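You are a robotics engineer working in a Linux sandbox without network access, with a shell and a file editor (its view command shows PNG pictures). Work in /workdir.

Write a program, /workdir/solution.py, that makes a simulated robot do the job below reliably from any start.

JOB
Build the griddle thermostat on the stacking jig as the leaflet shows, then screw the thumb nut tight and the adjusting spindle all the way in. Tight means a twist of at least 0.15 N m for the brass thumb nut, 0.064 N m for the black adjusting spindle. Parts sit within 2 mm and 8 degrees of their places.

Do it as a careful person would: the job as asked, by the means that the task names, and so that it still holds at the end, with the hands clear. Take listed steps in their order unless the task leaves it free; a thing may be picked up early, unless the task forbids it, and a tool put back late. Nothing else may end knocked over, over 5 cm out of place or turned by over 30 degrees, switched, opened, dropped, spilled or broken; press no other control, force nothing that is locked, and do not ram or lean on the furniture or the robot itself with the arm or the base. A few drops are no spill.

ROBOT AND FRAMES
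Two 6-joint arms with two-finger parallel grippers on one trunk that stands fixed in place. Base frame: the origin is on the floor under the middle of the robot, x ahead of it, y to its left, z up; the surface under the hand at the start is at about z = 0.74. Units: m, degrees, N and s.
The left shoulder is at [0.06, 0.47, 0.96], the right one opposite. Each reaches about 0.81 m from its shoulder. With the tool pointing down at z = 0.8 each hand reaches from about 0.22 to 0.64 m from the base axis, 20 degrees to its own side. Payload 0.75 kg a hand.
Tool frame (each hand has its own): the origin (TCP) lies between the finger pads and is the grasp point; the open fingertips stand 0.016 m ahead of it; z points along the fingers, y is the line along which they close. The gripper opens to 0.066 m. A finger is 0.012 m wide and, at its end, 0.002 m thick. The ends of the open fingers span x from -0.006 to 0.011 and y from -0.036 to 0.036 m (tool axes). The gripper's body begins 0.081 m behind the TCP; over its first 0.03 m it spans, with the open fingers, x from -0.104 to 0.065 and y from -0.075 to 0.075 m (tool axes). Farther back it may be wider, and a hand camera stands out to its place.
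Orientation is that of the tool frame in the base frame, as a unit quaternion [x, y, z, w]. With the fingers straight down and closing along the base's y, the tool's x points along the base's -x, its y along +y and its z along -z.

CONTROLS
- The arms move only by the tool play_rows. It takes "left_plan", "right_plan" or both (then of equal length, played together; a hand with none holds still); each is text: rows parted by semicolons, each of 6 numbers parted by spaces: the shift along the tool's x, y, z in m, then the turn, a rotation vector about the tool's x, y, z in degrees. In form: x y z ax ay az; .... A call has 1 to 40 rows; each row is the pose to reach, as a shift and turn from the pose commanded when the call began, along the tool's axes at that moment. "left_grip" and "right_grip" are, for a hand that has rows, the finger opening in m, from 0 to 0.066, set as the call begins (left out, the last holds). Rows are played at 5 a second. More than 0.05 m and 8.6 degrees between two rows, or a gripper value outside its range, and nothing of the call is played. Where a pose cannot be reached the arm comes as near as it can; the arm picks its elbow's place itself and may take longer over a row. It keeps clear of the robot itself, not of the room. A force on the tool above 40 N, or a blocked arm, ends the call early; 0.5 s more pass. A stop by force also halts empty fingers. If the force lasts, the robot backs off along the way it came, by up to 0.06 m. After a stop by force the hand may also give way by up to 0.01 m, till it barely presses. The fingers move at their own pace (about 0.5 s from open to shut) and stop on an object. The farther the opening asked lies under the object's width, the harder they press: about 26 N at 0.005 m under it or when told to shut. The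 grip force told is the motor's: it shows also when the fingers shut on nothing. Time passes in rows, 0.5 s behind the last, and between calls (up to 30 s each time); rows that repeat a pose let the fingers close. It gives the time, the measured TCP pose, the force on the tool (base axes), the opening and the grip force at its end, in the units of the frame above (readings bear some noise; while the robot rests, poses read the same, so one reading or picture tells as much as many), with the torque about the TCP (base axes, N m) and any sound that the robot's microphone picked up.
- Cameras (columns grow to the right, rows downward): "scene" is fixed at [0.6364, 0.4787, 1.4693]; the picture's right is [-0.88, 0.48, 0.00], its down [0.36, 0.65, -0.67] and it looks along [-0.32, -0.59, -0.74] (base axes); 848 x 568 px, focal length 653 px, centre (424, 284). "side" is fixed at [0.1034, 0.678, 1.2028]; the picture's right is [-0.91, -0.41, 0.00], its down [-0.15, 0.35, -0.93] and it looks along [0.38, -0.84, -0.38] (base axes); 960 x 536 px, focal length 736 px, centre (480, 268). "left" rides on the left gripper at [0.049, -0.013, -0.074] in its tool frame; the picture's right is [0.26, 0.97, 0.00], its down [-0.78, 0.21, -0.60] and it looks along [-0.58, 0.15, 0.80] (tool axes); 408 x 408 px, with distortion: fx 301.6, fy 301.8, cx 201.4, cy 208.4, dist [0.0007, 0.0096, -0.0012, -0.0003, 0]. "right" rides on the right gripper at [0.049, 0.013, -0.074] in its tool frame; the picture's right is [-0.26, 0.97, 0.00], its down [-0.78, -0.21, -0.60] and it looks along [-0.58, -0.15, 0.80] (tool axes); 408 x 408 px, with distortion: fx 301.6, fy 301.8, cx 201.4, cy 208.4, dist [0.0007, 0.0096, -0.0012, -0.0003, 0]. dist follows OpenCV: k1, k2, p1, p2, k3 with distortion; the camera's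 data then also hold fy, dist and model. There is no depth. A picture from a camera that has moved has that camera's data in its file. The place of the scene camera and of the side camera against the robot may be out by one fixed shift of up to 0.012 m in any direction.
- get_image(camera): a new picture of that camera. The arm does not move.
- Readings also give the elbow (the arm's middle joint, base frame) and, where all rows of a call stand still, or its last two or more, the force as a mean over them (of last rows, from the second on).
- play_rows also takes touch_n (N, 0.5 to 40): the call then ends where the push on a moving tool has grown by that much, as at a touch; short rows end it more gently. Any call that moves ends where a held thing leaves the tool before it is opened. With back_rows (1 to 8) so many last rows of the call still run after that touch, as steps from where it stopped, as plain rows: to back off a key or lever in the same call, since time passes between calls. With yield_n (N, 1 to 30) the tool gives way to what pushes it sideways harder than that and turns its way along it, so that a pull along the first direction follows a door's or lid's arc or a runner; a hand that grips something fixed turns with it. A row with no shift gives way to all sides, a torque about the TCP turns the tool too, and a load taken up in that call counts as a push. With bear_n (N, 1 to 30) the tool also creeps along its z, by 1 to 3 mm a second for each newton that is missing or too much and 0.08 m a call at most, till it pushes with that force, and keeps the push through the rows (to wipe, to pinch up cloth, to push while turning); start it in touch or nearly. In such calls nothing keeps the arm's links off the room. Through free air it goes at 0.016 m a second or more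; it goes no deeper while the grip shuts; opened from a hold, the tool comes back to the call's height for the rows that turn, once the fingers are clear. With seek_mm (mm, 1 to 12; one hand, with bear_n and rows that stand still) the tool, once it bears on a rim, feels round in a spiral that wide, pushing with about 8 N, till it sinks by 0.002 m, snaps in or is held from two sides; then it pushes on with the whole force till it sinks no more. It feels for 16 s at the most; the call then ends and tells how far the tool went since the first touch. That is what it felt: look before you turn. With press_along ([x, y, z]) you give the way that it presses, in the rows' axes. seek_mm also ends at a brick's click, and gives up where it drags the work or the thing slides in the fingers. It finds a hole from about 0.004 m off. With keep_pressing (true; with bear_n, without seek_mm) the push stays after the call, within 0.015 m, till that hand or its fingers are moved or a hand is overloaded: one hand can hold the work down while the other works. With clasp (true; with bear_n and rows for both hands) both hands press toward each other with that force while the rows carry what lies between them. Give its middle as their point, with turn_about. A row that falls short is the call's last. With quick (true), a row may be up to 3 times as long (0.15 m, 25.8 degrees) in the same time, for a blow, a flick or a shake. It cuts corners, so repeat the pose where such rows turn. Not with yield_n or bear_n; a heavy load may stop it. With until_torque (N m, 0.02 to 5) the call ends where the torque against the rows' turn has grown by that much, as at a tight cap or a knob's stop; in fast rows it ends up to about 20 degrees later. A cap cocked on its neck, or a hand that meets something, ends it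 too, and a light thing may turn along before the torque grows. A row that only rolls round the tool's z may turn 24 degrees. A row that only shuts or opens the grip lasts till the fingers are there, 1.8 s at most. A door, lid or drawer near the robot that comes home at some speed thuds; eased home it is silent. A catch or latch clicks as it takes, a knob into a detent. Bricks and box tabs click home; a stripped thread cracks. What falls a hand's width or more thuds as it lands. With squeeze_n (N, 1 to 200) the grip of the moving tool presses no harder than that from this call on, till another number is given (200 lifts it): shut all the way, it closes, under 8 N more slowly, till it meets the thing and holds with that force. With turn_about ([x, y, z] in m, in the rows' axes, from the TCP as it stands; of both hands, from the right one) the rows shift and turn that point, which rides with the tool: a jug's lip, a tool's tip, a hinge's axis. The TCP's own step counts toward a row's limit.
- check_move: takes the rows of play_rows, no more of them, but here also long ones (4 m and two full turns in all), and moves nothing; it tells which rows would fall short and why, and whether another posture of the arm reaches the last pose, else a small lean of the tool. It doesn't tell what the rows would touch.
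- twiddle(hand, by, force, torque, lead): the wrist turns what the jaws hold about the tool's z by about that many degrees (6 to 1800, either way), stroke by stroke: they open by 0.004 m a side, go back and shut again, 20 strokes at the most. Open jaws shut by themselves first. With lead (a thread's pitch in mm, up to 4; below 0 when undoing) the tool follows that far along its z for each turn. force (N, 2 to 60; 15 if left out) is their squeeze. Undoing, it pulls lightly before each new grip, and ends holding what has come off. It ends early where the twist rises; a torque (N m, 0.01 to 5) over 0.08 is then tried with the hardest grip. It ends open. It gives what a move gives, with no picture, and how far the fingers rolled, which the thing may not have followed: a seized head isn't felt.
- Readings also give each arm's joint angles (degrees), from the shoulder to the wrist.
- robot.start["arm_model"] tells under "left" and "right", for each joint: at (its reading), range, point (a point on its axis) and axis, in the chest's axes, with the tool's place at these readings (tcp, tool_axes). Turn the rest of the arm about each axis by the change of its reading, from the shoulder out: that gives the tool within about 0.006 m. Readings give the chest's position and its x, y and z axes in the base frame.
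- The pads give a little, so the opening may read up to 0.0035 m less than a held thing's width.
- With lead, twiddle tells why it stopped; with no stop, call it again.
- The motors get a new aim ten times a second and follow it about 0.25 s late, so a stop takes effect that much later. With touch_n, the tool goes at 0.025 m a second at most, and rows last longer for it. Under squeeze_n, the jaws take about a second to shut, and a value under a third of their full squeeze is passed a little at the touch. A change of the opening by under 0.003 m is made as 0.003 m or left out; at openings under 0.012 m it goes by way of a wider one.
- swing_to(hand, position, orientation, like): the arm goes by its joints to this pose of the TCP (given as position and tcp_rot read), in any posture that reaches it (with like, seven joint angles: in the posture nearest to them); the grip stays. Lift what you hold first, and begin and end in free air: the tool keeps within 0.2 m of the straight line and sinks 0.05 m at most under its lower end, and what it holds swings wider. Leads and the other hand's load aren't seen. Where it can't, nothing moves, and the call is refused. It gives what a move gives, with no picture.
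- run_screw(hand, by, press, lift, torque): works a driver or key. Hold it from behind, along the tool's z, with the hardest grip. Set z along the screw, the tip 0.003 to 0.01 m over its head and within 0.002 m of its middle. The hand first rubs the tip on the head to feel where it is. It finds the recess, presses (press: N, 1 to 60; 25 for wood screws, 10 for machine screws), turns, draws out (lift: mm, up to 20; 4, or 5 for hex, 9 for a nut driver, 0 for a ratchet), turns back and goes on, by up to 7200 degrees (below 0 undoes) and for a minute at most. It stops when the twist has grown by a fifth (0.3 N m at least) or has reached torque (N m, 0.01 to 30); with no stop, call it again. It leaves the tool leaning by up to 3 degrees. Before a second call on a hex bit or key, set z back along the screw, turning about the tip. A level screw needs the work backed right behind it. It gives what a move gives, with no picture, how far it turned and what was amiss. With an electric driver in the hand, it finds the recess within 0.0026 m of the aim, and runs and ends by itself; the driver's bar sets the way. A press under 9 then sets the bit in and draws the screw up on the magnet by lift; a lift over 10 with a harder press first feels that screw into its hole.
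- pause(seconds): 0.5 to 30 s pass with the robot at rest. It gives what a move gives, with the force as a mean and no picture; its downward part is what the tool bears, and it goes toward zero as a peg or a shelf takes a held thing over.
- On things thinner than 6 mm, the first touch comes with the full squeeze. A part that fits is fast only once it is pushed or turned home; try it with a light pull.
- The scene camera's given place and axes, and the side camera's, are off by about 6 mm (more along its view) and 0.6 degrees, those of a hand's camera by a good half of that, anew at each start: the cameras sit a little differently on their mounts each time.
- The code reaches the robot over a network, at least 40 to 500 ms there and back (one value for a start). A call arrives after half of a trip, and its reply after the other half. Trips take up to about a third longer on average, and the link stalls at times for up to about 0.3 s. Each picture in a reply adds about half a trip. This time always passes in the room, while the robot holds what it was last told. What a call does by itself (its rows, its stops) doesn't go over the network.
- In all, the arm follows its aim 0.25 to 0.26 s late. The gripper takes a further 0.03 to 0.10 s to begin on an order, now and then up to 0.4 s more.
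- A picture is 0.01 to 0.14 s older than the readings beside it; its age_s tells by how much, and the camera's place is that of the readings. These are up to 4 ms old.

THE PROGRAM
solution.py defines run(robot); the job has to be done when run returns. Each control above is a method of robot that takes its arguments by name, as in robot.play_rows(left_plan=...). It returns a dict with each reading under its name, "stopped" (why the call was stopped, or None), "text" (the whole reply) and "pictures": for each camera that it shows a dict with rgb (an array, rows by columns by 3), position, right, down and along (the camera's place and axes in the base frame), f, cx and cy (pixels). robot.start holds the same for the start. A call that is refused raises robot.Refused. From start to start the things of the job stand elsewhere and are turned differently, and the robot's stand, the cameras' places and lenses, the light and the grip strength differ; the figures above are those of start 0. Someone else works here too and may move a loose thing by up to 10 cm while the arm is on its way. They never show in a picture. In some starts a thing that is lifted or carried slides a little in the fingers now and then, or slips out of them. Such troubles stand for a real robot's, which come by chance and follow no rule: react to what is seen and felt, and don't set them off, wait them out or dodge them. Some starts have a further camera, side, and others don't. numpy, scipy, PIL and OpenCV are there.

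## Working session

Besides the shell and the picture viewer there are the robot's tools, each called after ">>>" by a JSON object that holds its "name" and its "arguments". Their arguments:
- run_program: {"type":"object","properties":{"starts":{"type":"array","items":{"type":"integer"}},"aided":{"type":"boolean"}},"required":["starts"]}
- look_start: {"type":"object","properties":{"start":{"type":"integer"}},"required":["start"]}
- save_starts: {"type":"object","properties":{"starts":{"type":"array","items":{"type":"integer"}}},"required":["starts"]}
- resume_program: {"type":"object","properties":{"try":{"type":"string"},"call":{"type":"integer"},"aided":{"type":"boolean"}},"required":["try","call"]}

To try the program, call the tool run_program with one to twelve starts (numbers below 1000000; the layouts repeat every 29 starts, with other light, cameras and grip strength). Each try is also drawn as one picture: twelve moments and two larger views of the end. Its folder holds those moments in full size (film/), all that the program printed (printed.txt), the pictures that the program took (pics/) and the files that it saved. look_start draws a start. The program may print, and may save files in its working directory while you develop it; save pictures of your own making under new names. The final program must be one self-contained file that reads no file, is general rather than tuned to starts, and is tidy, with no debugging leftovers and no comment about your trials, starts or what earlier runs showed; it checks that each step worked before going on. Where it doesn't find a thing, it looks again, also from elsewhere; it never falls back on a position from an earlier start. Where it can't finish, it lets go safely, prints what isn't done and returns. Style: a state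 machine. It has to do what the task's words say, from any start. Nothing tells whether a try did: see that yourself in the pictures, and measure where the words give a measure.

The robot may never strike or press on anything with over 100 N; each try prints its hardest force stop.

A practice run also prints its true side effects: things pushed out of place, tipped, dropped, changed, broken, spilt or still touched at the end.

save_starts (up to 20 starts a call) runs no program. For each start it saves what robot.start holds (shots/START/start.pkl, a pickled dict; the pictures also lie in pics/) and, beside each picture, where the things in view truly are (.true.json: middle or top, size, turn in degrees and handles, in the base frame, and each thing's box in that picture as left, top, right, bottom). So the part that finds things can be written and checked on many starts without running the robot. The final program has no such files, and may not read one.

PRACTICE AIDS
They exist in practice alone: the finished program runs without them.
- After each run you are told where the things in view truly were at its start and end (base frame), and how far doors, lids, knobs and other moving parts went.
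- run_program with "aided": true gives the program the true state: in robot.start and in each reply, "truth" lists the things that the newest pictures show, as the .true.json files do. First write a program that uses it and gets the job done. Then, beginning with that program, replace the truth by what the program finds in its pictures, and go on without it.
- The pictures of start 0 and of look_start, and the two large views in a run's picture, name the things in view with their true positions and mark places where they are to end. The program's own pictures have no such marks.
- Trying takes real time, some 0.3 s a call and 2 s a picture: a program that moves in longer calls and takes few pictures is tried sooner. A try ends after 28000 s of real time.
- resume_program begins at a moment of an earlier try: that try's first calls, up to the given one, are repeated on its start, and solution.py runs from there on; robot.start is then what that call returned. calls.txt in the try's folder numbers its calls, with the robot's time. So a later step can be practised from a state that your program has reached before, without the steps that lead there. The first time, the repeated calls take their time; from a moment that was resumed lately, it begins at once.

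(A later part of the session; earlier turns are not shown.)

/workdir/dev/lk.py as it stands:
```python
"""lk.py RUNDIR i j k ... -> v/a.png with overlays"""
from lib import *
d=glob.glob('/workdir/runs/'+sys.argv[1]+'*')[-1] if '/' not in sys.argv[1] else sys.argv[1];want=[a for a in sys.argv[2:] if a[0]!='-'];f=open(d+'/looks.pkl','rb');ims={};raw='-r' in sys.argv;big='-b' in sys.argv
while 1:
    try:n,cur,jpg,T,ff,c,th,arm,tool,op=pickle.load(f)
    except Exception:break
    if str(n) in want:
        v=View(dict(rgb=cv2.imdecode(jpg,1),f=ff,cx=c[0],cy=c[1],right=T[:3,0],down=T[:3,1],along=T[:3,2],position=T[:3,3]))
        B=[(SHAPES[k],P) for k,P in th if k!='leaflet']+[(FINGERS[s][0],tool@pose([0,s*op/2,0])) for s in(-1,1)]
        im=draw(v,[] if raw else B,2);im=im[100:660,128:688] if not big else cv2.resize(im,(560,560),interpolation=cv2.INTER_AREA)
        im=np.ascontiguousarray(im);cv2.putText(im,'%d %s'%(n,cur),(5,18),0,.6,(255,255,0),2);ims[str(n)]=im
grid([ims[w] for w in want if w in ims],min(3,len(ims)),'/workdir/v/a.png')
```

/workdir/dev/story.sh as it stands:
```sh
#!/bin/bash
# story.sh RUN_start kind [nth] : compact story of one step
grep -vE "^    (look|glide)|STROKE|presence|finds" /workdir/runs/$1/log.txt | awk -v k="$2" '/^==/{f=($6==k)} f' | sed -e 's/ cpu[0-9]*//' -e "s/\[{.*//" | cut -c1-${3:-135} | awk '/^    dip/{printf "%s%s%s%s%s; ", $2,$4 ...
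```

```bash
cd /workdir && sed -n 1,62p src/h_search.py && cat dev/wrap.py build.py && python3 dev/wrap.py all && cat solution.py && rm -rf src_033 && cp -r src src_033
```

```text
# ---------------------------------------------------------------- finding things in pictures

# For each stuff, set against the table's own: log red/green, log blue/green, log brightness; then their spreads.
TONES = np.array([[[0.36, 0.0, 0.25], [0.1, 0.035, 0.5]], [[0.56, -0.7, 0], [0.14, 0.24, 0.5]],
                  [[0.88, -0.44, 0], [0.15, 0.13, 0.45]], [[0.42, -0.035, 0.65], [0.06, 0.035, 0.35]],
                  [[0.7, -0.18, -0.2], [0.12, 0.07, 0.45]], [[0.37, 0.01, -0.8], [0.1, 0.045, 0.4]],
                  [[0.455, -0.1, 0.4], [0.06, 0.035, 0.6]], [[0.36, 0.06, 0.05], [0.08, 0.04, 0.45]],
                  [[0, -0.005, -0.2], [0.08, 0.05, 0.8]]], np.float32)
# The same for steel that lies on a holder, and for the holder, set against the holder's own.
TONES_ON_CREAM = {STEEL: ([-0.04, 0.06, -0.27], [0.04, 0.04, 0.25]), CREAM: ([0, -0.005, -0.1], [0.03, 0.022, 0.6])}
CELL = 0.004
CELLS = np.stack(np.meshgrid(np.arange(0.19, 0.76, CELL), np.arange(-0.6, 0.6, CELL), TABLE_Z), -1)[:, :, 0]


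def likeness(tone, mean, spread):
    return np.exp(-0.5 * np.square((tone - mean) / spread) @ np.ones(3, np.float32))


class Sight:
    """A view, and how far each pixel speaks for each stuff rather than for what is known to be there."""

    def __init__(self, view, bodies):
        self.view = view
        rgb = cv2.GaussianBlur(view.rgb.astype(np.float32), (0, 0), 0.7)
        log = np.log(rgb + 6)
        tone = np.dstack([log[..., 0] - log[..., 1], log[..., 2] - log[..., 1], np.log(rgb.mean(2) + 6)])
        teal = (tone[..., 0] < -0.25) & (np.abs(tone[..., 1]) < 0.2) & (tone[..., 2] > 3.8)
        tone -= np.median(tone[teal], 0) if teal.mean() > 0.02 else np.float32([-0.43, -0.01, 4.7])
        behind = np.full((view.h, view.w), TABLE, np.uint8)
        self.clear = np.pad(np.ones_like(behind), 1)
        for shape, T, thing in sorted(bodies, key=lambda body: body[1][2, 3]):
            if thing and thing.ground:
                self.paint(behind, shape, T)
            else:
                for slack in (-0.015, 0.015) if thing and thing.kind == 'leaflet' else (0,):
                    self.hide(shape, T @ pose([slack, 0, 0]))
        like = np.array([likeness(tone, *stuff) for stuff in TONES])
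        cream = (behind == CREAM) & (self.clear[1:-1, 1:-1] > 0)
        for stuff, tones in TONES_ON_CREAM.items() if cream.mean() > 0.01 else ():
            like[stuff][cream] = likeness(tone[cream] - np.median(tone[cream], 0), *tones)
        there = np.take_along_axis(like, behind[None].astype(int), 0)
        self.strange = np.pad((behind == TABLE) & (there[0] < 0.05), 1)
        odds = 100 * (like[:TABLE] - there - 0.015) / (like[:TABLE] + there + 0.06)
        self.odds = np.pad(odds.astype(np.int8), ((0, 0), (1, 1), (1, 1))) * self.clear.view(np.int8)

    def narrow(self):
        """Discounts patches of one stuff that are wider than any part."""
        width = int(0.045 * self.view.f / (self.view.T[2, 3] - TABLE_Z)) | 1
        for odds in self.odds:
            odds[:] = np.maximum(odds - 1.5 * np.maximum(cv2.blur(odds.astype(np.float32), (width, width)), 0), -100)
        self.odds *= self.clear.view(np.int8)

    def paint(self, image, shape, T, value=None, rim=0, pad=0):
        """Fills in the shape with a value, or else with its stuffs."""
        for solid in shape.solids:
            P = apply(T, solid.rim if shape.step < 0.01 else shape.P)
            P = P[(P - self.view.T[:3, 3]) @ self.view.T[:3, 2] > 0.01]
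            if len(P):
                outline = cv2.convexHull(((self.view.project(P) + pad) * 8).astype(np.int32))
                cv2.fillConvexPoly(image, outline, solid.stuff if value is None else value, shift=3)
                if rim:
                    cv2.polylines(image, [outline], True, value, rim, shift=3)
"""wrap.py 'full starts' [ck] -> dev solution.py; starts not listed stop before screwing"""
import sys
open('/workdir/solution.py','w').write('''import os,sys
os.environ['OPENBLAS_NUM_THREADS']='1'
sys.path.insert(0,'/workdir/dev')
import live
FULL=%r
def stop(job,name):return name=='screw' and FULL!='all' and os.getcwd().split('start')[-1].split('_')[0] not in FULL.split()
def run(robot):live.go(robot,ck=%r,stop=stop)
'''%(sys.argv[1],sys.argv[2] if len(sys.argv)>2 else None))
import glob
parts=[open(f).read().strip('\n') for f in sorted(glob.glob('/workdir/src/*.py'))]
open('/workdir/solution.py','w').write('\n\n\n'.join(parts)+'\n')
import os,sys
os.environ['OPENBLAS_NUM_THREADS']='1'
sys.path.insert(0,'/workdir/dev')
import live
FULL='all'
def stop(job,name):return name=='screw' and FULL!='all' and os.getcwd().split('start')[-1].split('_')[0] not in FULL.split()
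def run(robot):live.go(robot,ck=None,stop=stop)
```

>>> {"name": "run_program", "arguments": {"starts": [239,184,171,165,163,164,166,167,168,169], "aided": false}}

```text
start 239: the program ran to its end; ended at 2080 s after 866 calls; force stops 0; side effects: none; picture: runs/033_start239/film.png
truly, at the start (base frame, m): stud bracket middle [0.231, -0.336, 0.762], turned -93.0 degrees; grey bimetal strip middle [0.43, 0.127, 0.762], turned -90.0 degrees; brown ceramic tube middle [0.286, -0.412, 0.753], turned -126.0 degrees; white ceramic ring middle [0.546, -0.017, 0.744], turned 100.0 degrees; brass contact spring middle [0.472, 0.134, 0.762], turned -90.0 degrees; white ceramic ring middle [0.55, -0.145, 0.744], turned -165.0 degrees; copper contact spring middle [0.308, -0.067, 0.746], turned 6.0 degrees; white ceramic ring middle [0.449, -0.445, 0.744], turned 102.0 degrees; steel top bridge middle [0.492, -0.285, 0.758], turned -78.0 degrees; brass thumb nut middle [0.353, -0.317, 0.746], turned -15.0 degrees; black adjusting spindle middle [0.459, -0.084, 0.756], turned -130.0 degrees
truly, at the end (base frame, m): stud bracket middle [0.492, -0.075, 0.776], turned -91.0 degrees; grey bimetal strip middle [0.492, -0.079, 0.761], turned -92.0 degrees; brown ceramic tube middle [0.492, -0.059, 0.771], turned 52.0 degrees; white ceramic ring middle [0.491, -0.059, 0.78], turned 160.0 degrees; brass contact spring middle [0.492, -0.067, 0.771], turned -91.0 degrees; white ceramic ring middle [0.492, -0.059, 0.771], turned -55.0 degrees; copper contact spring middle [0.492, -0.071, 0.778], turned -91.0 degrees; white ceramic ring middle [0.492, -0.059, 0.762], turned 64.0 degrees; steel top bridge middle [0.491, -0.086, 0.789], turned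 -91.0 degrees; brass thumb nut middle [0.492, -0.059, 0.792], turned -170.0 degrees; black adjusting spindle middle [0.491, -0.102, 0.795], turned -132.0 degrees
left [] n 866 cpu 255 MB 388 repeats {'0pick': 3, '0route': 3, '0lay_down': 2, '1pick': 2, '1route': 2, '9check': 2, '9accept': 2, '9stroke': 27, '10check': 3, '10accept': 3, '10screw': 2, '10stroke': 20}

start 184: the program ran to its end; ended at 1955 s after 804 calls; force stops 0; side effects: none; picture: runs/033_start184/film.png
truly, at the start (base frame, m): stud bracket middle [0.591, 0.043, 0.762], turned -127.0 degrees; grey bimetal strip middle [0.43, 0.127, 0.762], turned -90.0 degrees; brown ceramic tube middle [0.336, -0.057, 0.753], turned -95.0 degrees; white ceramic ring middle [0.392, -0.013, 0.744], turned 58.0 degrees; brass contact spring middle [0.472, 0.134, 0.762], turned -90.0 degrees; white ceramic ring middle [0.263, -0.148, 0.744], turned -51.0 degrees; copper contact spring middle [0.514, 0.129, 0.761], turned -90.0 degrees; white ceramic ring middle [0.28, -0.286, 0.744], turned -9.0 degrees; steel top bridge middle [0.505, -0.267, 0.752], turned -72.0 degrees; brass thumb nut middle [0.54, -0.162, 0.746], turned -7.0 degrees; black adjusting spindle middle [0.432, -0.39, 0.749], turned 125.0 degrees; leaflet middle [0.761, -0.079, 0.873], turned -94.0 degrees
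truly, at the end (base frame, m): stud bracket middle [0.492, -0.075, 0.776], turned -91.0 degrees; grey bimetal strip middle [0.492, -0.079, 0.761], turned -91.0 degrees; brown ceramic tube middle [0.492, -0.059, 0.771], turned -165.0 degrees; white ceramic ring middle [0.492, -0.059, 0.78], turned 17.0 degrees; brass contact spring middle [0.492, -0.067, 0.771], turned -91.0 degrees; white ceramic ring middle [0.492, -0.06, 0.771], turned -133.0 degrees; copper contact spring middle [0.492, -0.072, 0.778], turned -93.0 degrees; white ceramic ring middle [0.492, -0.06, 0.762], turned -154.0 degrees; steel top bridge middle [0.491, -0.087, 0.789], turned -91.0 degrees; brass thumb nut middle [0.492, -0.059, 0.792], turned 59.0 degrees; black adjusting spindle middle [0.491, -0.103, 0.795], turned 40.0 degrees
left [] n 804 cpu 165 MB 370 repeats {'1pick': 2, '1route': 2, '9pick': 2, '9route': 2, '9thread': 2, '9check': 2, '9accept': 2, '9stroke': 24, '10check': 2, '10accept': 2, '10stroke': 21}

start 171: the program ran to its end; ended at 1809 s after 761 calls; force stops 0; side effects: none; picture: runs/033_start171/film.png
truly, at the start (base frame, m): stud bracket middle [0.471, 0.103, 0.762], turned -80.0 degrees; grey bimetal strip middle [0.43, -0.023, 0.762], turned -90.0 degrees; brown ceramic tube middle [0.617, -0.225, 0.753], turned 74.0 degrees; white ceramic ring middle [0.385, -0.202, 0.744], turned 153.0 degrees; brass contact spring middle [0.472, -0.016, 0.762], turned -90.0 degrees; white ceramic ring middle [0.245, -0.366, 0.744], turned 28.0 degrees; copper contact spring middle [0.318, -0.115, 0.746], turned 42.0 degrees; white ceramic ring middle [0.382, -0.386, 0.744], turned 136.0 degrees; steel top bridge middle [0.46, -0.417,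 0.762], turned -84.0 degrees; brass thumb nut middle [0.336, -0.257, 0.746], turned -130.0 degrees; black adjusting spindle middle [0.58, -0.19, 0.749], turned -96.0 degrees
truly, at the end (base frame, m): stud bracket middle [0.492, -0.225, 0.776], turned -91.0 degrees; grey bimetal strip middle [0.492, -0.229, 0.761], turned -91.0 degrees; brown ceramic tube middle [0.492, -0.209, 0.771], turned 126.0 degrees; white ceramic ring middle [0.492, -0.21, 0.771], turned 135.0 degrees; brass contact spring middle [0.492, -0.217, 0.771], turned -92.0 degrees; copper contact spring middle [0.491, -0.221, 0.778], turned -90.0 degrees; white ceramic ring middle [0.492, -0.209, 0.78], turned 91.0 degrees; steel top bridge middle [0.491, -0.237, 0.789], turned -91.0 degrees; brass thumb nut middle [0.492, -0.209, 0.792], turned 155.0 degrees; black adjusting spindle middle [0.49, -0.252, 0.795], turned -180.0 degrees
left [] n 761 cpu 243 MB 370 repeats {'9check': 2, '9accept': 2, '9stroke': 18, '10check': 2, '10accept': 2, '10stroke': 24}

start 165: the program ran to its end; ended at 2141 s after 905 calls; force stops 0; side effects: none; picture: runs/033_start165/film.png
truly, at the start (base frame, m): stud bracket middle [0.462, -0.041, 0.762], turned -180.0 degrees; grey bimetal strip middle [0.43, 0.077, 0.762], turned -90.0 degrees; brown ceramic tube middle [0.562, -0.12, 0.753], turned 24.0 degrees; white ceramic ring middle [0.4, -0.175, 0.744], turned -168.0 degrees; brass contact spring middle [0.472, 0.084, 0.762], turned -90.0 degrees; white ceramic ring middle [0.443, -0.22, 0.744], turned -20.0 degrees; copper contact spring middle [0.304, -0.064, 0.746], turned -68.0 degrees; white ceramic ring middle [0.389, -0.245, 0.744], turned 80.0 degrees; steel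 top bridge middle [0.492, -0.322, 0.754], turned -76.0 degrees; brass thumb nut middle [0.484, -0.474, 0.746], turned 82.0 degrees; black adjusting spindle middle [0.523, -0.219, 0.749], turned -164.0 degrees; leaflet middle [0.718, -0.138, 0.873], turned -95.0 degrees
truly, at the end (base frame, m): stud bracket middle [0.492, -0.125, 0.776], turned -91.0 degrees; grey bimetal strip middle [0.492, -0.129, 0.761], turned -91.0 degrees; brown ceramic tube middle [0.491, -0.109, 0.771], turned 101.0 degrees; white ceramic ring middle [0.491, -0.109, 0.762], turned 178.0 degrees; brass contact spring middle [0.491, -0.117, 0.771], turned -90.0 degrees; white ceramic ring middle [0.492, -0.109, 0.78], turned -42.0 degrees; copper contact spring middle [0.491, -0.121, 0.778], turned -90.0 degrees; white ceramic ring middle [0.491, -0.11, 0.771], turned -66.0 degrees; steel top bridge middle [0.491, -0.136, 0.789], turned -91.0 degrees; brass thumb nut middle [0.492, -0.109, 0.792], turned 60.0 degrees; black adjusting spindle middle [0.491, -0.152, 0.795], turned 165.0 degrees
left [] n 905 cpu 255 MB 370 repeats {'1pick': 3, '1route': 5, '1lay_down': 2, '1thread': 3, '1back_off': 2, '9check': 2, '9accept': 2, '9stroke': 26, '10check': 2, '10accept': 2, '10stroke': 20}

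start 163: the program ran to its end; ended at 1989 s after 751 calls; force stops 0; side effects: none; picture: runs/033_start163/film.png
truly, at the start (base frame, m): stud bracket middle [0.565, -0.021, 0.762], turned -80.0 degrees; grey bimetal strip middle [0.43, 0.177, 0.762], turned -90.0 degrees; brown ceramic tube middle [0.41, 0.08, 0.753], turned 95.0 degrees; white ceramic ring middle [0.508, 0.076, 0.744], turned -36.0 degrees; brass contact spring middle [0.472, 0.184, 0.762], turned -90.0 degrees; white ceramic ring middle [0.34, -0.022, 0.744], turned -141.0 degrees; copper contact spring middle [0.355, -0.102, 0.746], turned 149.0 degrees; white ceramic ring middle [0.418, -0.322, 0.744], turned 132.0 degrees; steel top bridge middle [0.47, -0.227, 0.763], turned -97.0 degrees; brass thumb nut middle [0.496, -0.126, 0.746], turned -14.0 degrees; black adjusting spindle middle [0.407, -0.249, 0.749], turned -112.0 degrees; leaflet middle [0.737, -0.019, 0.873], turned -82.0 degrees
truly, at the end (base frame, m): stud bracket middle [0.492, -0.025, 0.776], turned -91.0 degrees; grey bimetal strip middle [0.492, -0.03, 0.761], turned -90.0 degrees; brown ceramic tube middle [0.491, -0.01, 0.771], turned -149.0 degrees; white ceramic ring middle [0.491, -0.01, 0.771], turned -168.0 degrees; brass contact spring middle [0.492, -0.017, 0.771], turned -90.0 degrees; white ceramic ring middle [0.492, -0.01, 0.762], turned 174.0 degrees; copper contact spring middle [0.492, -0.022, 0.778], turned -90.0 degrees; white ceramic ring middle [0.491, -0.01, 0.78], turned 70.0 degrees; steel top bridge middle [0.491, -0.037, 0.789], turned -91.0 degrees; brass thumb nut middle [0.492, -0.009, 0.792], turned -52.0 degrees; black adjusting spindle middle [0.49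, -0.053, 0.795], turned 179.0 degrees
left [] n 751 cpu 157 MB 375 repeats {'5pick': 2, '9check': 2, '9accept': 2, '9stroke': 25, '10check': 2, '10accept': 2, '10stroke': 24}

start 164: the program ran to its end; ended at 1911 s after 810 calls; force stops 0; side effects: none; picture: runs/033_start164/film.png
truly, at the start (base frame, m): stud bracket middle [0.3, 0.034, 0.762], turned 140.0 degrees; grey bimetal strip middle [0.43, 0.177, 0.762], turned -90.0 degrees; brown ceramic tube middle [0.503, 0.174, 0.761], turned 136.0 degrees; white ceramic ring middle [0.387, -0.344, 0.744], turned 67.0 degrees; brass contact spring middle [0.472, 0.184, 0.762], turned -90.0 degrees; white ceramic ring middle [0.35, -0.253, 0.744], turned -76.0 degrees; copper contact spring middle [0.415, 0.043, 0.746], turned -101.0 degrees; white ceramic ring middle [0.547, -0.113, 0.744], turned 158.0 degrees; steel top bridge middle [0.494, -0.235, 0.754], turned -92.0 degrees; brass thumb nut middle [0.258, -0.104, 0.746], turned -60.0 degrees; black adjusting spindle middle [0.366, -0.165, 0.749], turned -32.0 degrees
truly, at the end (base frame, m): stud bracket middle [0.492, -0.025, 0.776], turned -91.0 degrees; grey bimetal strip middle [0.492, -0.029, 0.761], turned -92.0 degrees; brown ceramic tube middle [0.492, -0.009, 0.771], turned -128.0 degrees; white ceramic ring middle [0.493, -0.009, 0.762], turned 81.0 degrees; brass contact spring middle [0.492, -0.016, 0.771], turned -91.0 degrees; white ceramic ring middle [0.492, -0.009, 0.771], turned -152.0 degrees; copper contact spring middle [0.492, -0.021, 0.778], turned -92.0 degrees; white ceramic ring middle [0.492, -0.009, 0.78], turned 155.0 degrees; steel top bridge middle [0.491, -0.037, 0.789], turned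 -91.0 degrees; brass thumb nut middle [0.492, -0.009, 0.792], turned 140.0 degrees; black adjusting spindle middle [0.491, -0.052, 0.795], turned 179.0 degrees
left [] n 810 cpu 187 MB 378 repeats {'2pick': 2, '2route': 2, '2thread': 2, '2lower': 2, '2check': 2, '9check': 2, '9accept': 2, '9stroke': 23, '10check': 2, '10accept': 2, '10stroke': 23}

start 166: the program ran to its end; ended at 2028 s after 784 calls; force stops 0; side effects: none; picture: runs/033_start166/film.png
truly, at the start (base frame, m): stud bracket middle [0.406, -0.076, 0.762], turned 62.0 degrees; grey bimetal strip middle [0.43, 0.177, 0.762], turned -90.0 degrees; brown ceramic tube middle [0.332, -0.088, 0.753], turned 175.0 degrees; white ceramic ring middle [0.573, 0.008, 0.744], turned -58.0 degrees; brass contact spring middle [0.472, 0.184, 0.762], turned -90.0 degrees; white ceramic ring middle [0.445, -0.335, 0.744], turned -177.0 degrees; copper contact spring middle [0.323, 0.051, 0.746], turned 67.0 degrees; white ceramic ring middle [0.324, -0.205, 0.744], turned -168.0 degrees; steel top bridge middle [0.498, -0.242, 0.752], turned -100.0 degrees; brass thumb nut middle [0.396, -0.238, 0.746], turned -167.0 degrees; black adjusting spindle middle [0.524, 0.066, 0.749], turned 50.0 degrees
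truly, at the end (base frame, m): stud bracket middle [0.492, -0.025, 0.776], turned -91.0 degrees; grey bimetal strip middle [0.492, -0.028, 0.761], turned -91.0 degrees; brown ceramic tube middle [0.492, -0.009, 0.771], turned 52.0 degrees; white ceramic ring middle [0.492, -0.01, 0.771], turned -97.0 degrees; brass contact spring middle [0.492, -0.017, 0.771], turned -91.0 degrees; white ceramic ring middle [0.492, -0.01, 0.78], turned 123.0 degrees; copper contact spring middle [0.492, -0.022, 0.778], turned -93.0 degrees; white ceramic ring middle [0.492, -0.01, 0.762], turned 180.0 degrees; steel top bridge middle [0.491, -0.037, 0.789], turned -91.0 degrees; brass thumb nut middle [0.492, -0.009, 0.792], turned 81.0 degrees; black adjusting spindle middle [0.49, -0.053, 0.795], turned 13.0 degrees
left [] n 784 cpu 173 MB 366 repeats {'9check': 2, '9accept': 2, '9stroke': 26, '10pick': 2, '10route': 2, '10check': 2, '10accept': 2, '10stroke': 21}

start 167: the program ran to its end; ended at 1816 s after 765 calls; force stops 0; side effects: none; picture: runs/033_start167/film.png
truly, at the start (base frame, m): stud bracket middle [0.438, -0.094, 0.762], turned -42.0 degrees; grey bimetal strip middle [0.43, 0.177, 0.762], turned -90.0 degrees; brown ceramic tube middle [0.572, -0.387, 0.753], turned 10.0 degrees; white ceramic ring middle [0.393, -0.246, 0.744], turned -133.0 degrees; brass contact spring middle [0.472, 0.184, 0.762], turned -90.0 degrees; white ceramic ring middle [0.585, 0.001, 0.744], turned 151.0 degrees; copper contact spring middle [0.411, 0.028, 0.746], turned -148.0 degrees; white ceramic ring middle [0.614, -0.087, 0.744], turned 133.0 degrees; steel top bridge middle [0.503, -0.217, 0.754], turned -78.0 degrees; brass thumb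 nut middle [0.586, -0.282, 0.746], turned -108.0 degrees; black adjusting spindle middle [0.349, -0.051, 0.749], turned -132.0 degrees
truly, at the end (base frame, m): stud bracket middle [0.492, -0.025, 0.776], turned -91.0 degrees; grey bimetal strip middle [0.492, -0.03, 0.761], turned -90.0 degrees; brown ceramic tube middle [0.492, -0.009, 0.771], turned 147.0 degrees; white ceramic ring middle [0.491, -0.009, 0.78], turned 75.0 degrees; brass contact spring middle [0.492, -0.017, 0.771], turned -90.0 degrees; white ceramic ring middle [0.492, -0.009, 0.771], turned 113.0 degrees; copper contact spring middle [0.492, -0.022, 0.778], turned -90.0 degrees; white ceramic ring middle [0.492, -0.01, 0.762], turned -161.0 degrees; steel top bridge middle [0.491, -0.037, 0.789], turned -91.0 degrees; brass thumb nut middle [0.492, -0.009, 0.792], turned 94.0 degrees; black adjusting spindle middle [0.491, -0.053, 0.795], turned -1.0 degrees
left [] n 765 cpu 173 MB 371 repeats {'9check': 2, '9accept': 2, '9stroke': 25, '10check': 2, '10accept': 2, '10stroke': 21}

start 168: the program ran to its end; ended at 2667 s after 1154 calls; force stops 0; side effects: none; picture: runs/033_start168/film.png
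truly, at the start (base frame, m): stud bracket middle [0.374, 0.201, 0.762], turned -154.0 degrees; grey bimetal strip middle [0.53, 0.177, 0.762], turned -90.0 degrees; brown ceramic tube middle [0.619, 0.091, 0.746], turned -8.0 degrees; white ceramic ring middle [0.461, 0.106, 0.744], turned -113.0 degrees; brass contact spring middle [0.572, 0.184, 0.762], turned -90.0 degrees; white ceramic ring middle [0.667, -0.116, 0.744], turned 163.0 degrees; copper contact spring middle [0.398, 0.063, 0.748], turned -8.0 degrees; white ceramic ring middle [0.389, 0.084, 0.744], turned 99.0 degrees; steel top bridge middle [0.568, -0.218, 0.763], turned -82.0 degrees; brass thumb nut middle [0.619, -0.368, 0.746], turned -164.0 degrees; black adjusting spindle middle [0.433, -0.209, 0.749], turned 115.0 degrees
truly, at the end (base frame, m): stud bracket middle [0.592, -0.025, 0.776], turned -91.0 degrees; grey bimetal strip middle [0.592, -0.029, 0.761], turned -91.0 degrees; brown ceramic tube middle [0.592, -0.009, 0.771], turned -129.0 degrees; white ceramic ring middle [0.592, -0.009, 0.771], turned -105.0 degrees; brass contact spring middle [0.592, -0.017, 0.771], turned -91.0 degrees; white ceramic ring middle [0.592, -0.009, 0.762], turned 161.0 degrees; copper contact spring middle [0.592, -0.021, 0.778], turned -92.0 degrees; white ceramic ring middle [0.592, -0.009, 0.78], turned 44.0 degrees; steel top bridge middle [0.591, -0.037, 0.789], turned -92.0 degrees; brass thumb nut middle [0.592, -0.009, 0.792], turned 103.0 degrees; black adjusting spindle middle [0.591, -0.053, 0.795], turned 97.0 degrees
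left [] n 1154 cpu 245 MB 379 repeats {'1pick': 2, '1route': 2, '2pick': 2, '2route': 2, '6pick': 2, '6route': 2, '8pick': 5, '8route': 6, '8thread': 4, '8lower': 3, '8check': 3, '8lay_down': 2, '9check': 2, '9accept': 2, '9stroke': 47, '10check': 2, '10accept': 2, '10stroke': 33}

start 169: the program ran to its end; ended at 1889 s after 771 calls; force stops 0; side effects: none; picture: runs/033_start169/film.png
truly, at the start (base frame, m): stud bracket middle [0.367, 0.08, 0.762], turned 9.0 degrees; grey bimetal strip middle [0.481, 0.176, 0.762], turned -93.0 degrees; brown ceramic tube middle [0.596, -0.117, 0.753], turned 72.0 degrees; white ceramic ring middle [0.602, -0.334, 0.744], turned 176.0 degrees; brass contact spring middle [0.522, 0.184, 0.762], turned -90.0 degrees; white ceramic ring middle [0.497, -0.351, 0.744], turned 46.0 degrees; copper contact spring middle [0.513, 0.095, 0.746], turned 167.0 degrees; white ceramic ring middle [0.429, 0.009, 0.744], turned 173.0 degrees; steel top bridge middle [0.536, -0.23, 0.759], turned -103.0 degrees; brass thumb nut middle [0.44, -0.21, 0.746], turned -45.0 degrees; black adjusting spindle middle [0.392, -0.142, 0.749], turned -10.0 degrees
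truly, at the end (base frame, m): stud bracket middle [0.542, -0.025, 0.776], turned -91.0 degrees; grey bimetal strip middle [0.542, -0.029, 0.761], turned -91.0 degrees; brown ceramic tube middle [0.542, -0.009, 0.771], turned 50.0 degrees; white ceramic ring middle [0.542, -0.01, 0.78], turned 146.0 degrees; brass contact spring middle [0.542, -0.017, 0.771], turned -92.0 degrees; white ceramic ring middle [0.543, -0.01, 0.771], turned -57.0 degrees; copper contact spring middle [0.542, -0.021, 0.778], turned -93.0 degrees; white ceramic ring middle [0.542, -0.01, 0.762], turned -145.0 degrees; steel top bridge middle [0.541, -0.036, 0.789], turned -92.0 degrees; brass thumb nut middle [0.542, -0.009, 0.792], turned -50.0 degrees; black adjusting spindle middle [0.541, -0.052, 0.795], turned 108.0 degrees
left [] n 771 cpu 168 MB 373 repeats {'9pick': 2, '9check': 2, '9accept': 2, '9stroke': 30, '10check': 2, '10accept': 2, '10stroke': 26}
```

```bash
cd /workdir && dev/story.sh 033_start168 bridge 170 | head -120
```

```text
   find 1 in 2 : bridge [567.6 -218.7 763.1] y-83 t0 2.2s
   carry goal right score -5.0 tip [44.0 0.0 5.8] z [-0.43  0.25 -0.87] w15 to [592.1 -10.2 784.4] y-90
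== pick n578 t1159 bridge bridge
   carry goal right score -1.6 tip [44.4 -0.2 5.3] z [-0.44  0.25 -0.86] w15 to [592.1 -10.2 784.4] y-90
== thread n590 t1182 bridge bridge
True6[-0.2 -1.2 -6.0]; 
== lower n606 t1206 bridge bridge
CHECK bridge [0.0 0.2 -2.4 -0.9 0.4 1.5] locate []
   find 1 in 2 : bridge [599.3 -38.6 786.9] y-121 t16 2.8s
   carry goal right score -7.4 tip [44.0 0.0 6.4] z [-0.62  0.17 -0.77] w15 to [592.1 -10.4 784.4] y-90
== pick n623 t1240 bridge bridge
   carry goal right score -3.4 tip [44.5 -0.1 6.4] z [-0.63  0.06 -0.77] w15 to [592.1 -10.4 784.4] y-90
== thread n634 t1265 bridge bridge
False6[0.4 -1.3 -0.3]; 
thread: out of reach
== recover n650 t1288 bridge bridge
== back_off n651 t1288 bridge bridge
   carry table right score -1.3 tip [44.9 -0.3 6.9] z [-0.52  0.02 -0.86] w15 to [524.0 -15.7 740.0] y-120
== lay_down n655 t1296 bridge bridge
   find 1 in 2 : bridge [510.0 -40.5 746.1] y-121 t0 2.5s
   carry goal right score -4.9 tip [44.0 0.0 5.8] z [-0.43  0.25 -0.87] w15 to [592.1 -10.4 784.4] y-90
== pick n669 t1329 bridge bridge
   carry goal right score -0.8 tip [43.4 0.3 6.7] z [-0.44  0.25 -0.86] w15 to [592.1 -10.4 784.4] y-90
== thread n681 t1356 bridge bridge
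True6[-0.3 -0.4 -4.7]; 
== lower n698 t1392 bridge bridge
CHECK bridge [0.2 0.4 -1.6 0.6 1.8 0.2] locate []
   find 1 in 2 : bridge [642.3 -47.3 756.3] y-163 t18 2.2s
   carry table right score -34.2 tip [44.0 0.0 6.8] z [-0.68 -0.18 -0.71] w15 to [524.0 24.3 740.0] y-120
== pick n725 t1440 bridge bridge
   carry table right score -1.9 tip [43.5 -0.3 6.9] z [-0.69 -0.18 -0.7 ] w15 to [524.0 24.3 740.0] y-120
== lay_down n737 t1479 bridge bridge
   find 1 in 2 : bridge [512.6 -1.0 745.8] y-118 t0 3.0s
   carry goal right score -4.9 tip [44.0 0.0 5.8] z [-0.43  0.25 -0.87] w15 to [591.9 -10.6 784.4] y-90
== pick n752 t1511 bridge bridge
   carry goal right score -0.8 tip [43.5 0.2 6.0] z [-0.44  0.25 -0.86] w15 to [591.9 -10.6 784.4] y-90
== thread n763 t1533 bridge bridge
False5[0.9 -0.5 -0.7]; False6[-1.8 -0.8 -0.6]; True6[-0.9 -0.7 -5.7]; 
== lower n797 t1591 bridge bridge
CHECK bridge [-0.4 0.2 0.0 0.2 -0.8 0.1] accept []
```

```bash
cd /workdir && dev/story.sh 033_start164 tube 150; echo ------; dev/story.sh 033_start165 bimetal 150; echo ------; dev/story.sh 033_start184 nut 150 | head -30
```

```text
   find 1 in 2 : tube [498.1 173.4 761.5] y-3 t2 0.5s
   carry goal left score -0.5 tip [-0.7 0.0 14.0] z [-0.34  0.   -0.94] w12 to [487.6 -10.2 757.9] y101
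== pick n185 t429 tube tube
   carry goal left score -0.4 tip [-1.0 -0.1 16.6] z [-0.36  0.01 -0.93] w12 to [487.7 -10.3 757.9] y101
== thread n198 t450 tube tube
True3[0.0 0.2 -3.0]; 
== lower n211 t470 tube tube
CHECK tube [0.2 -1.0 -0.1 3.4 0.1 1.0] locate []
   find 1 in 2 : tube [488.4 -22.3 770.4] y-4 t1 0.4s
   carry goal left score -1.1 tip [-1.2 0.0 14.0] z [-0.42  0.   -0.91] w12 to [487.7 -9.7 757.9] y90
== pick n249 t533 tube tube
   carry goal left score -0.6 tip [-1.0 -0.1 14.0] z [-0.44 -0.01 -0.9 ] w12 to [487.7 -9.7 757.9] y90
== thread n261 t559 tube tube
True6[-1.8 1.0 -5.4]; 
== lower n277 t580 tube tube
CHECK tube [-0.0 0.3 0.6 1.0 1.4 0.0] accept []
------
   find 1 in 2 : bimetal [418.1 71.0 762.0] y-91 t0 1.6s
   carry table left score -1.5 tip [14.0 0.0 -1.4] z [-0.14  0.   -0.99] w16 to [407.3 -50.0 742.0] y150
== pick n134 t348 bimetal bimetal
   carry table left score -2.9 tip [14.2 -0.0 -1.7] z [-0.14  0.02 -0.99] w16 to [418.0 104.5 759.4] y-90
== lay_down n149 t399 bimetal bimetal
   find 1 in 2 : bimetal [418.1 85.1 762.1] y-89 t0 1.6s
   carry goal left score -11.2 tip [3.5 0.8 1.0] z [ 0.8   0.18 -0.57] w20 to [478.9 -115.3 760.5] y-91
== pick n164 t433 bimetal bimetal
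   carry goal left score -7.6 tip [2.8 0.8 0.6] z [ 0.79  0.18 -0.59] w20 to [478.9 -115.3 760.5] y-91
== thread n176 t462 bimetal bimetal
False5[0.3 -0.1 -0.9]; False4[0.6 0.1 -0.3]; False2[0.3 -0.7 -1.3]; False2[0.2 -0.7 -1.1]; False5[0.6 -0.3 -0.7]; False2[-0.3 -0.6 -1.7]; False1[0.1 -0.6 -0.7]; False2[0.5 -0.2 -0.7]; False1[0.2 -0.1 -0.4]; 
== back_off n234 t549 bimetal bimetal
   carry goal left score -7.0 tip [1.1 -0.0 0.7] z [ 0.76  0.17 -0.62] w20 to [478.9 -115.3 760.5] y-91
== thread n238 t554 bimetal bimetal
False5[0.3 -0.6 -0.6]; False5[0.1 -0.9 -1.1]; False2[0.5 0.2 -0.7]; False1[-0.4 -0.6 -1.1]; False1[0.4 -0.1 -0.7]; False5[1.8 -0.0 -1.0]; False5[1.1 1.3 -1.2]; False3[0.2 0.0 -1.2]; False5[1.2 -0.7 -1.5]; 
== back_off n303 t648 bimetal bimetal
   carry table left score -2.0 tip [0.5 -0.3 0.7] z [ 0.73  0.14 -0.67] w20 to [418.0 104.5 757.5] y-90
== lay_down n307 t654 bimetal bimetal
   find 1 in 2 : bimetal [415.9 86.4 762.0] y-90 t0 1.4s
   carry goal left score -11.1 tip [3.5 0.8 1.0] z [ 0.8   0.18 -0.57] w20 to [478.9 -115.3 760.5] y-91
== pick n321 t695 bimetal bimetal
   carry goal left score -8.3 tip [3.7 0.9 0.3] z [ 0.79  0.17 -0.58] w20 to [478.9 -115.4 760.5] y-91
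== thread n333 t724 bimetal bimetal
True6[-1.1 0.9 -6.5]; 
== lower n349 t749 bimetal bimetal
CHECK bimetal [0.2 -0.0 0.0 -0.4 -1.4 1.2] accept []
------
   find 1 in 2 : nut [541.6 -167.5 746.6] y20 t1 0.5s
   carry goal right score 0.4 tip [-0.1 0.0 6.0] z [-0.14  0.   -0.99] w24 to [494.8 -64.2 792.6] y-90
== pick n535 t1074 nut nut
   carry goal right score 0.1 tip [-0.5 0.1 6.0] z [-0.16 -0.   -0.99] w24 to [494.8 -64.2 792.6] y-90
== thread n548 t1097 nut nut
   !! n549 stopped in row 6 (right hand): the held thing left the tool; the commanded pose is now the measured one ['stopped in row 6 (right hand): th
thread: stopped in row 6 (right hand): the held thing left the tool; the commanded pose is now the measured one
== recover n550 t1101 nut nut
   find 1 in 2 : nut [543.4 -166.9 746.5] y2 t0 0.5s
   carry goal right score 0.3 tip [-0.1 0.0 6.0] z [-0.14  0.   -0.99] w24 to [494.8 -64.2 792.6] y-90
== pick n558 t1115 nut nut
   carry goal right score 0.1 tip [-0.1 0.1 4.9] z [-0.15 -0.01 -0.99] w24 to [494.8 -64.2 792.6] y-90
== thread n570 t1137 nut nut
True6[-0.3 -0.3 -5.0]; 
== lower n587 t1166 nut nut
CHECK nut [0.1 0.2 -0.3 -0.8 -0.3 -0.0] accept []
== screw n594 t1177 nut nut
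CHECK nut [0.0 0.2 -6.0 -1.7 0.0 0.0] accept []
```

```bash
cd /workdir && awk '/^== thread n590/{f=1} /^== plan/{if(f)exit} f' runs/033_start168/log.txt | cut -c1-190; echo; awk '/^== thread n198/{f=1} /^== plan/{if(f)exit} f' runs/033_start164/log.txt | cut -c1-190
```

```text
== thread n590 t1182 cpu167 bridge bridge
    glide n591 r err [-0.7 0.6 -0.5 0.2 0.1 -0.1] F [2.8 1.0 -0.6] op 14.8 ease 35
    glide n594 r err [-0.4 -0.7 -0.8 0.0 0.2 0.1] F [-2.0 -2.3 -2.0] op 14.8 ease 20
    look 226 r cam [-0.1 0.1 0.1 0.0 0.0 -0.0] part [-2.1 0.4 -1.3 -1.5 3.6 -0.3] bimet 0.03 ring 0.01 ring 0.26 *bridg 0.33
    glide n596 r err [-0.1 -0.5 1.2 -0.1 0.0 -0.0] F [-10.1 -5.6 -0.7] op 14.8 ease 13
    look 227 r cam [-0.1 0.3 0.3 -0.0 0.0 -0.0] part [-0.1 0.1 -0.7 -0.1 -1.2 -0.0] bimet 0.03 ring 0.03 *bridg 0.36
    glide n598 r err [0.1 0.1 -1.1 -0.1 -0.2 -0.1] F [5.6 4.1 -1.4] op 14.8 ease 15
    look 228 r cam [0.3 0.0 -0.0 -0.0 -0.0 -0.0] part [0.0 0.1 -0.5 0.2 -0.7 0.1] bimet 0.04 ring 0.07 *bridg 0.31
    look 229 r cam [-0.2 -0.1 -0.1 -0.0 0.0 0.0] part [0.1 0.1 -0.0 -0.0 -0.2 0.1] bimet 0.02 ring 0.27 *bridg 0.36
    dip True trims 6 [-0.2 -1.2 -6.0] F [-1.2 -0.7 1.2]
== lower n606 t1206 cpu169 bridge bridge
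    glide n607 r err [-0.3 1.1 0.2 -0.0 -0.2 0.2] F [0.1 1.4 1.9] op 14.8 ease 17
    look 230 r cam [0.1 0.1 0.0 -0.0 0.0 -0.0] part [-0.0 -0.0 -0.0 -0.0 -0.0 -0.0] bimet 0.05 ring 0.28 *bridg 0.24
    look 231 r cam [0.0 0.0 -0.0 -0.0 0.0 0.0] part [-0.5 0.0 0.3 -0.4 -0.5 -0.6] bimet 0.07 *bridg 0.45
    glide n610 r err [0.4 -0.3 0.2 0.1 -0.1 -0.3] F [6.1 4.6 -1.0] op 21.1 ease 16
== check n610 t1213 cpu169 bridge bridge
    look 232 r cam [-0.2 -0.0 -0.1 0.0 0.0 0.0] part [0.1 0.1 -2.4 -0.9 0.4 1.4] bimet 0.05 ring 0.29 *bridg 0.33
     presence 0.31
    look 233 r cam [0.2 -0.2 0.1 -0.1 0.0 0.0] part [0.0 -0.0 -0.0 0.0 0.0 0.0] *bridg 0.29
     presence 0.48
    look 234 r cam [0.2 -0.3 0.1 0.0 0.0 0.0] part [-0.0 -0.0 0.0 0.0 -0.0 0.0] *bridg 0.15
     presence 0.15
CHECK bridge [0.0 0.2 -2.4 -0.9 0.4 1.5] locate []
== locate n617 t1226 cpu170 bridge bridge
    look 235 r cam [0.1 0.5 0.2 0.0 0.0 0.0] part [0.0 0.0 0.0 0.0 0.0 0.0] 
    look 236 r cam [-0.1 0.2 -0.0 0.1 0.0 0.0] part [0.0 0.0 0.0 0.0 0.0 0.0] 
     finds [599.3 -38.6 786.9] y-121 t16 c0.32 e0.78 w0.98 | [599.4 -38.6 786.8] y-121 t16 c0.32 e0.78 w0.98 | [599.3 -38.6 786.8] y-121 t16 c0.32 e0.78 w0.98
   find 1 in 2 : bridge [599.3 -38.6 786.9] y-121 t16 2.8s
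    look 237 r cam [0.1 0.5 0.1 0.0 0.0 0.0] part [0.0 0.0 0.0 0.0 0.0 0.0] 
    look 238 r cam [-0.0 0.1 -0.0 0.1 0.0 0.0] part [0.0 0.0 0.0 0.0 0.0 0.0] 

== thread n198 t450 cpu127 tube tube
    glide n199 l err [0.5 0.2 1.8 0.1 -0.1 0.1] F [1.2 -0.4 -3.1] op 10.5 ease 12
    glide n202 l err [-0.1 0.9 -0.5 0.0 0.0 -0.1] F [-1.0 0.9 -0.6] op 10.5 ease 17
    look 114 l cam [0.3 -0.0 0.0 -0.0 -0.0 0.0] part [-0.8 0.1 -0.4 -0.1 -2.2 0.1] *tube 0.50
    glide n204 l err [0.1 -0.8 0.4 -0.2 -0.2 -0.1] F [6.2 -6.1 -0.3] op 10.5 ease 20
    look 115 l cam [-0.0 -0.0 -0.1 -0.0 -0.0 -0.0] part [-0.2 0.0 -0.0 0.0 -0.3 -0.1] *tube 0.47
    glide n206 l err [-1.2 0.2 -0.4 0.0 0.2 -0.3] F [-4.9 4.1 -0.9] op 10.5 ease 21
    look 116 l cam [0.0 0.1 0.1 0.0 -0.0 0.0] part [-0.3 0.0 -0.0 -0.0 -0.6 -0.0] *tube 0.48
    look 117 l cam [0.0 0.0 0.0 -0.0 -0.0 0.0] part [-0.4 0.3 -0.1 -0.4 -0.8 0.1] *tube 0.58
    look 118 l cam [0.1 0.0 -0.0 -0.0 -0.0 0.0] part [-0.1 0.1 -0.1 -0.3 -0.4 -0.1] *tube 0.52
    dip True trims 3 [0.0 0.2 -3.0] F [-3.3 3.7 3.0]
== lower n211 t470 cpu128 tube tube
    glide n212 l err [-0.2 -2.0 2.9 -0.4 -0.4 -0.2] F [7.7 -9.4 -1.5] op 10.5 ease 29
    glide n213 l err [-0.3 -2.6 3.2 -0.7 -0.2 -0.0] F [-4.2 1.9 2.7] op 10.5 ease 29
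    glide n214 l err [0.2 -2.7 3.6 -0.6 -0.2 0.2] F [-3.1 2.5 2.0] op 10.5 ease 29
    glide n215 l err [0.3 -3.0 4.6 -0.7 -0.4 0.1] F [1.4 -3.4 2.9] op 10.5 ease 29
    glide n216 l err [-0.3 -3.8 4.8 -0.7 -0.4 -0.4] F [-5.2 3.4 2.9] op 10.5 ease 29
    glide n217 l err [0.2 -3.9 6.1 -0.9 -0.3 0.3] F [-1.6 -0.5 4.3] op 10.5 ease 29
    look 119 l cam [0.0 -0.2 -0.1 -0.0 -0.0 -0.0] part [0.0 -0.0 0.1 0.1 0.1 0.1] brack 0.27 bimet 0.21 *tube 0.39
    look 120 l cam [-0.0 -0.0 -0.0 -0.0 -0.0 -0.0] part [-0.1 -0.0 0.2 0.0 -0.1 0.2] brack 0.28 bimet 0.21 *tube 0.40
    glide n219 l err [-2.4 -5.2 1.6 -0.6 -0.2 -0.3] F [3.7 -4.1 1.4] op 10.5 ease 29
    glide n220 l err [-2.2 -4.3 2.2 -0.2 -0.1 -0.4] F [-5.0 3.1 2.8] op 10.5 ease 29
    glide n221 l err [0.4 -2.3 3.4 -0.3 -0.2 0.2] F [5.5 -6.8 -1.9] op 10.5 ease 29
    glide n222 l err [-3.6 -5.6 2.1 -0.3 -0.4 -0.2] F [1.6 -2.4 2.9] op 10.5 ease 29
    glide n223 l err [-3.0 -5.1 1.4 -0.1 -0.1 -0.3] F [-6.9 4.7 1.4] op 10.5 ease 29
    glide n224 l err [-2.0 -3.2 2.7 -0.4 -0.2 -0.5] F [8.1 -9.1 -2.9] op 10.5 ease 29
    glide n225 l err [-2.9 -4.0 1.6 -0.1 0.0 -0.2] F [-2.3 0.7 3.0] op 10.5 ease 29
    glide n226 l err [-3.9 -4.9 0.6 -0.3 -0.1 -0.3] F [-7.0 4.4 1.4] op 10.5 ease 29
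    glide n227 l err [-1.9 -3.0 2.6 -0.3 -0.3 -0.3] F [4.9 -6.1 -3.0] op 10.5 ease 29
    glide n228 l err [-0.6 -3.7 3.0 -0.5 -0.4 0.2] F [0.6 -1.8 2.9] op 10.5 ease 29
    glide n229 l err [-2.7 -5.0 1.7 -0.2 -0.3 -0.6] F [-5.0 3.0 2.5] op 10.5 ease 29
    glide n230 l err [0.1 -3.3 3.4 -0.5 -0.4 0.1] F [8.1 -8.3 -1.9] op 10.5 ease 29
    glide n231 l err [-2.2 -4.8 3.5 -0.5 -0.5 -0.3] F [1.3 -3.0 3.5] op 10.5 ease 28
    glide n232 l err [-3.8 -5.5 3.0 -0.3 -0.5 -0.3] F [-5.2 4.5 2.5] op 10.5 ease 29
    glide n233 l err [-2.9 -5.5 1.9 -0.6 -0.1 0.0] F [3.5 -6.6 0.2] op 10.5 ease 29
    look 121 l cam [0.1 -0.2 -0.1 -0.0 -0.0 -0.0] part [0.3 -0.0 0.0 0.2 -0.2 0.1] brack 0.21 bimet 0.18 *tube 0.41
    glide n236 l err [0.1 -0.4 1.3 -0.2 -0.1 -0.1] F [2.8 -3.2 -0.7] op 17.5 ease 29
== check n236 t508 cpu129 tube tube
    look 122 l cam [0.2 -0.2 0.1 0.0 0.0 0.0] part [0.1 -0.3 -0.1 3.4 0.1 -0.0] bimet 0.34 *tube 0.33
     presence 0.21
    look 123 l cam [-0.2 -0.1 -0.0 -0.0 0.0 0.0] part [0.0 0.0 -0.0 -0.0 0.0 -0.0] bimet 0.30 *tube 0.19
     presence -0.09
    look 124 l cam [-0.3 0.0 0.0 -0.0 0.0 -0.0] part [-0.0 0.0 -0.0 -0.0 0.0 -0.0] *tube 0.21
     presence -0.04
CHECK tube [0.2 -1.0 -0.1 3.4 0.1 1.0] locate []
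== locate n243 t521 cpu130 tube tube
    look 125 l cam [0.3 0.1 0.1 0.0 -0.0 -0.0] part [0.0 0.0 0.0 0.0 0.0 0.0] 
    look 126 l cam [0.4 0.5 0.2 -0.0 -0.0 0.0] part [0.0 0.0 0.0 0.0 0.0 0.0] bimet 0.30
     finds [488.4 -22.3 770.4] y-4 t1 c0.69 e0.65 w0.94 | [488.4 -22.2 770.4] y-89 t1 c0.70 e0.64 w0.94 | [488.2 -22.1 771.2] y-6 t0 c0.68 e0.60 w0.92
   find 1 in 2 : tube [488.4 -22.3 770.4] y-4 t1 0.4s
    look 127 l cam [0.2 -0.0 0.0 0.0 -0.0 -0.0] part [0.0 0.0 0.0 0.0 0.0 0.0] 
    look 128 l cam [0.3 0.4 0.1 -0.0 -0.0 0.0] part [0.0 0.0 0.0 0.0 0.0 0.0] bimet 0.33
```

```bash
cd /workdir/dev && export OPENBLAS_NUM_THREADS=1 && awk '/^== pick n578/{f=1} /^== thread/{if(f)exit} f' ../runs/033_start168/log.txt | cut -c1-170; python3 lk.py 033_start168 224 225 226 228 229 231 && cp ../v/a.png ../v/b.png && python3 lk.py 033_start164 113 114 116 117 119 121
```

```text
== pick n578 t1159 cpu166 bridge bridge
    glide n581 r err [-2.1 0.5 -0.2 0.0 0.2 0.5] F [-4.2 -1.8 -1.5] op 23.8 ease 33
    look 223 r cam [-0.3 0.4 -0.1 0.0 0.0 0.0] part [0.1 -0.1 0.0 0.0 -0.0 0.1] *bridg 0.64
    glide n583 r err [-1.1 0.6 -0.0 -0.1 0.1 0.3] F [-1.4 -1.4 -0.5] op 23.8 ease 31
    look 224 r cam [-0.1 -0.1 -0.0 -0.0 -0.0 -0.0] part [-0.1 -0.0 0.0 -0.0 -0.0 0.0] *bridg 0.63
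    glide n585 r err [-0.8 0.6 -0.3 -0.0 -0.1 0.4] F [-1.5 -0.4 -0.6] op 23.8 ease 30
    glide n586 r err [0.2 0.7 1.1 0.1 0.0 -0.0] F [1.4 1.4 -0.6] op 23.8 ease 29
    glide n587 r err [-0.1 -1.0 -0.6 0.1 0.0 -0.1] F [-0.2 -0.5 -0.3] op 23.8 ease 29
    glide n589 r err [0.8 0.2 0.5 0.1 -0.0 -0.1] F [1.6 0.2 -1.4] op 14.8 ease 32
    look 225 r cam [-0.1 0.1 0.1 -0.0 -0.0 -0.0] part [0.0 0.0 0.0 0.0 0.0 0.0] *bridg 0.27
== route n590 t1182 cpu166 bridge bridge
   carry goal right score -1.6 tip [44.4 -0.2 5.3] z [-0.44  0.25 -0.86] w15 to [592.1 -10.2 784.4] y-90
```

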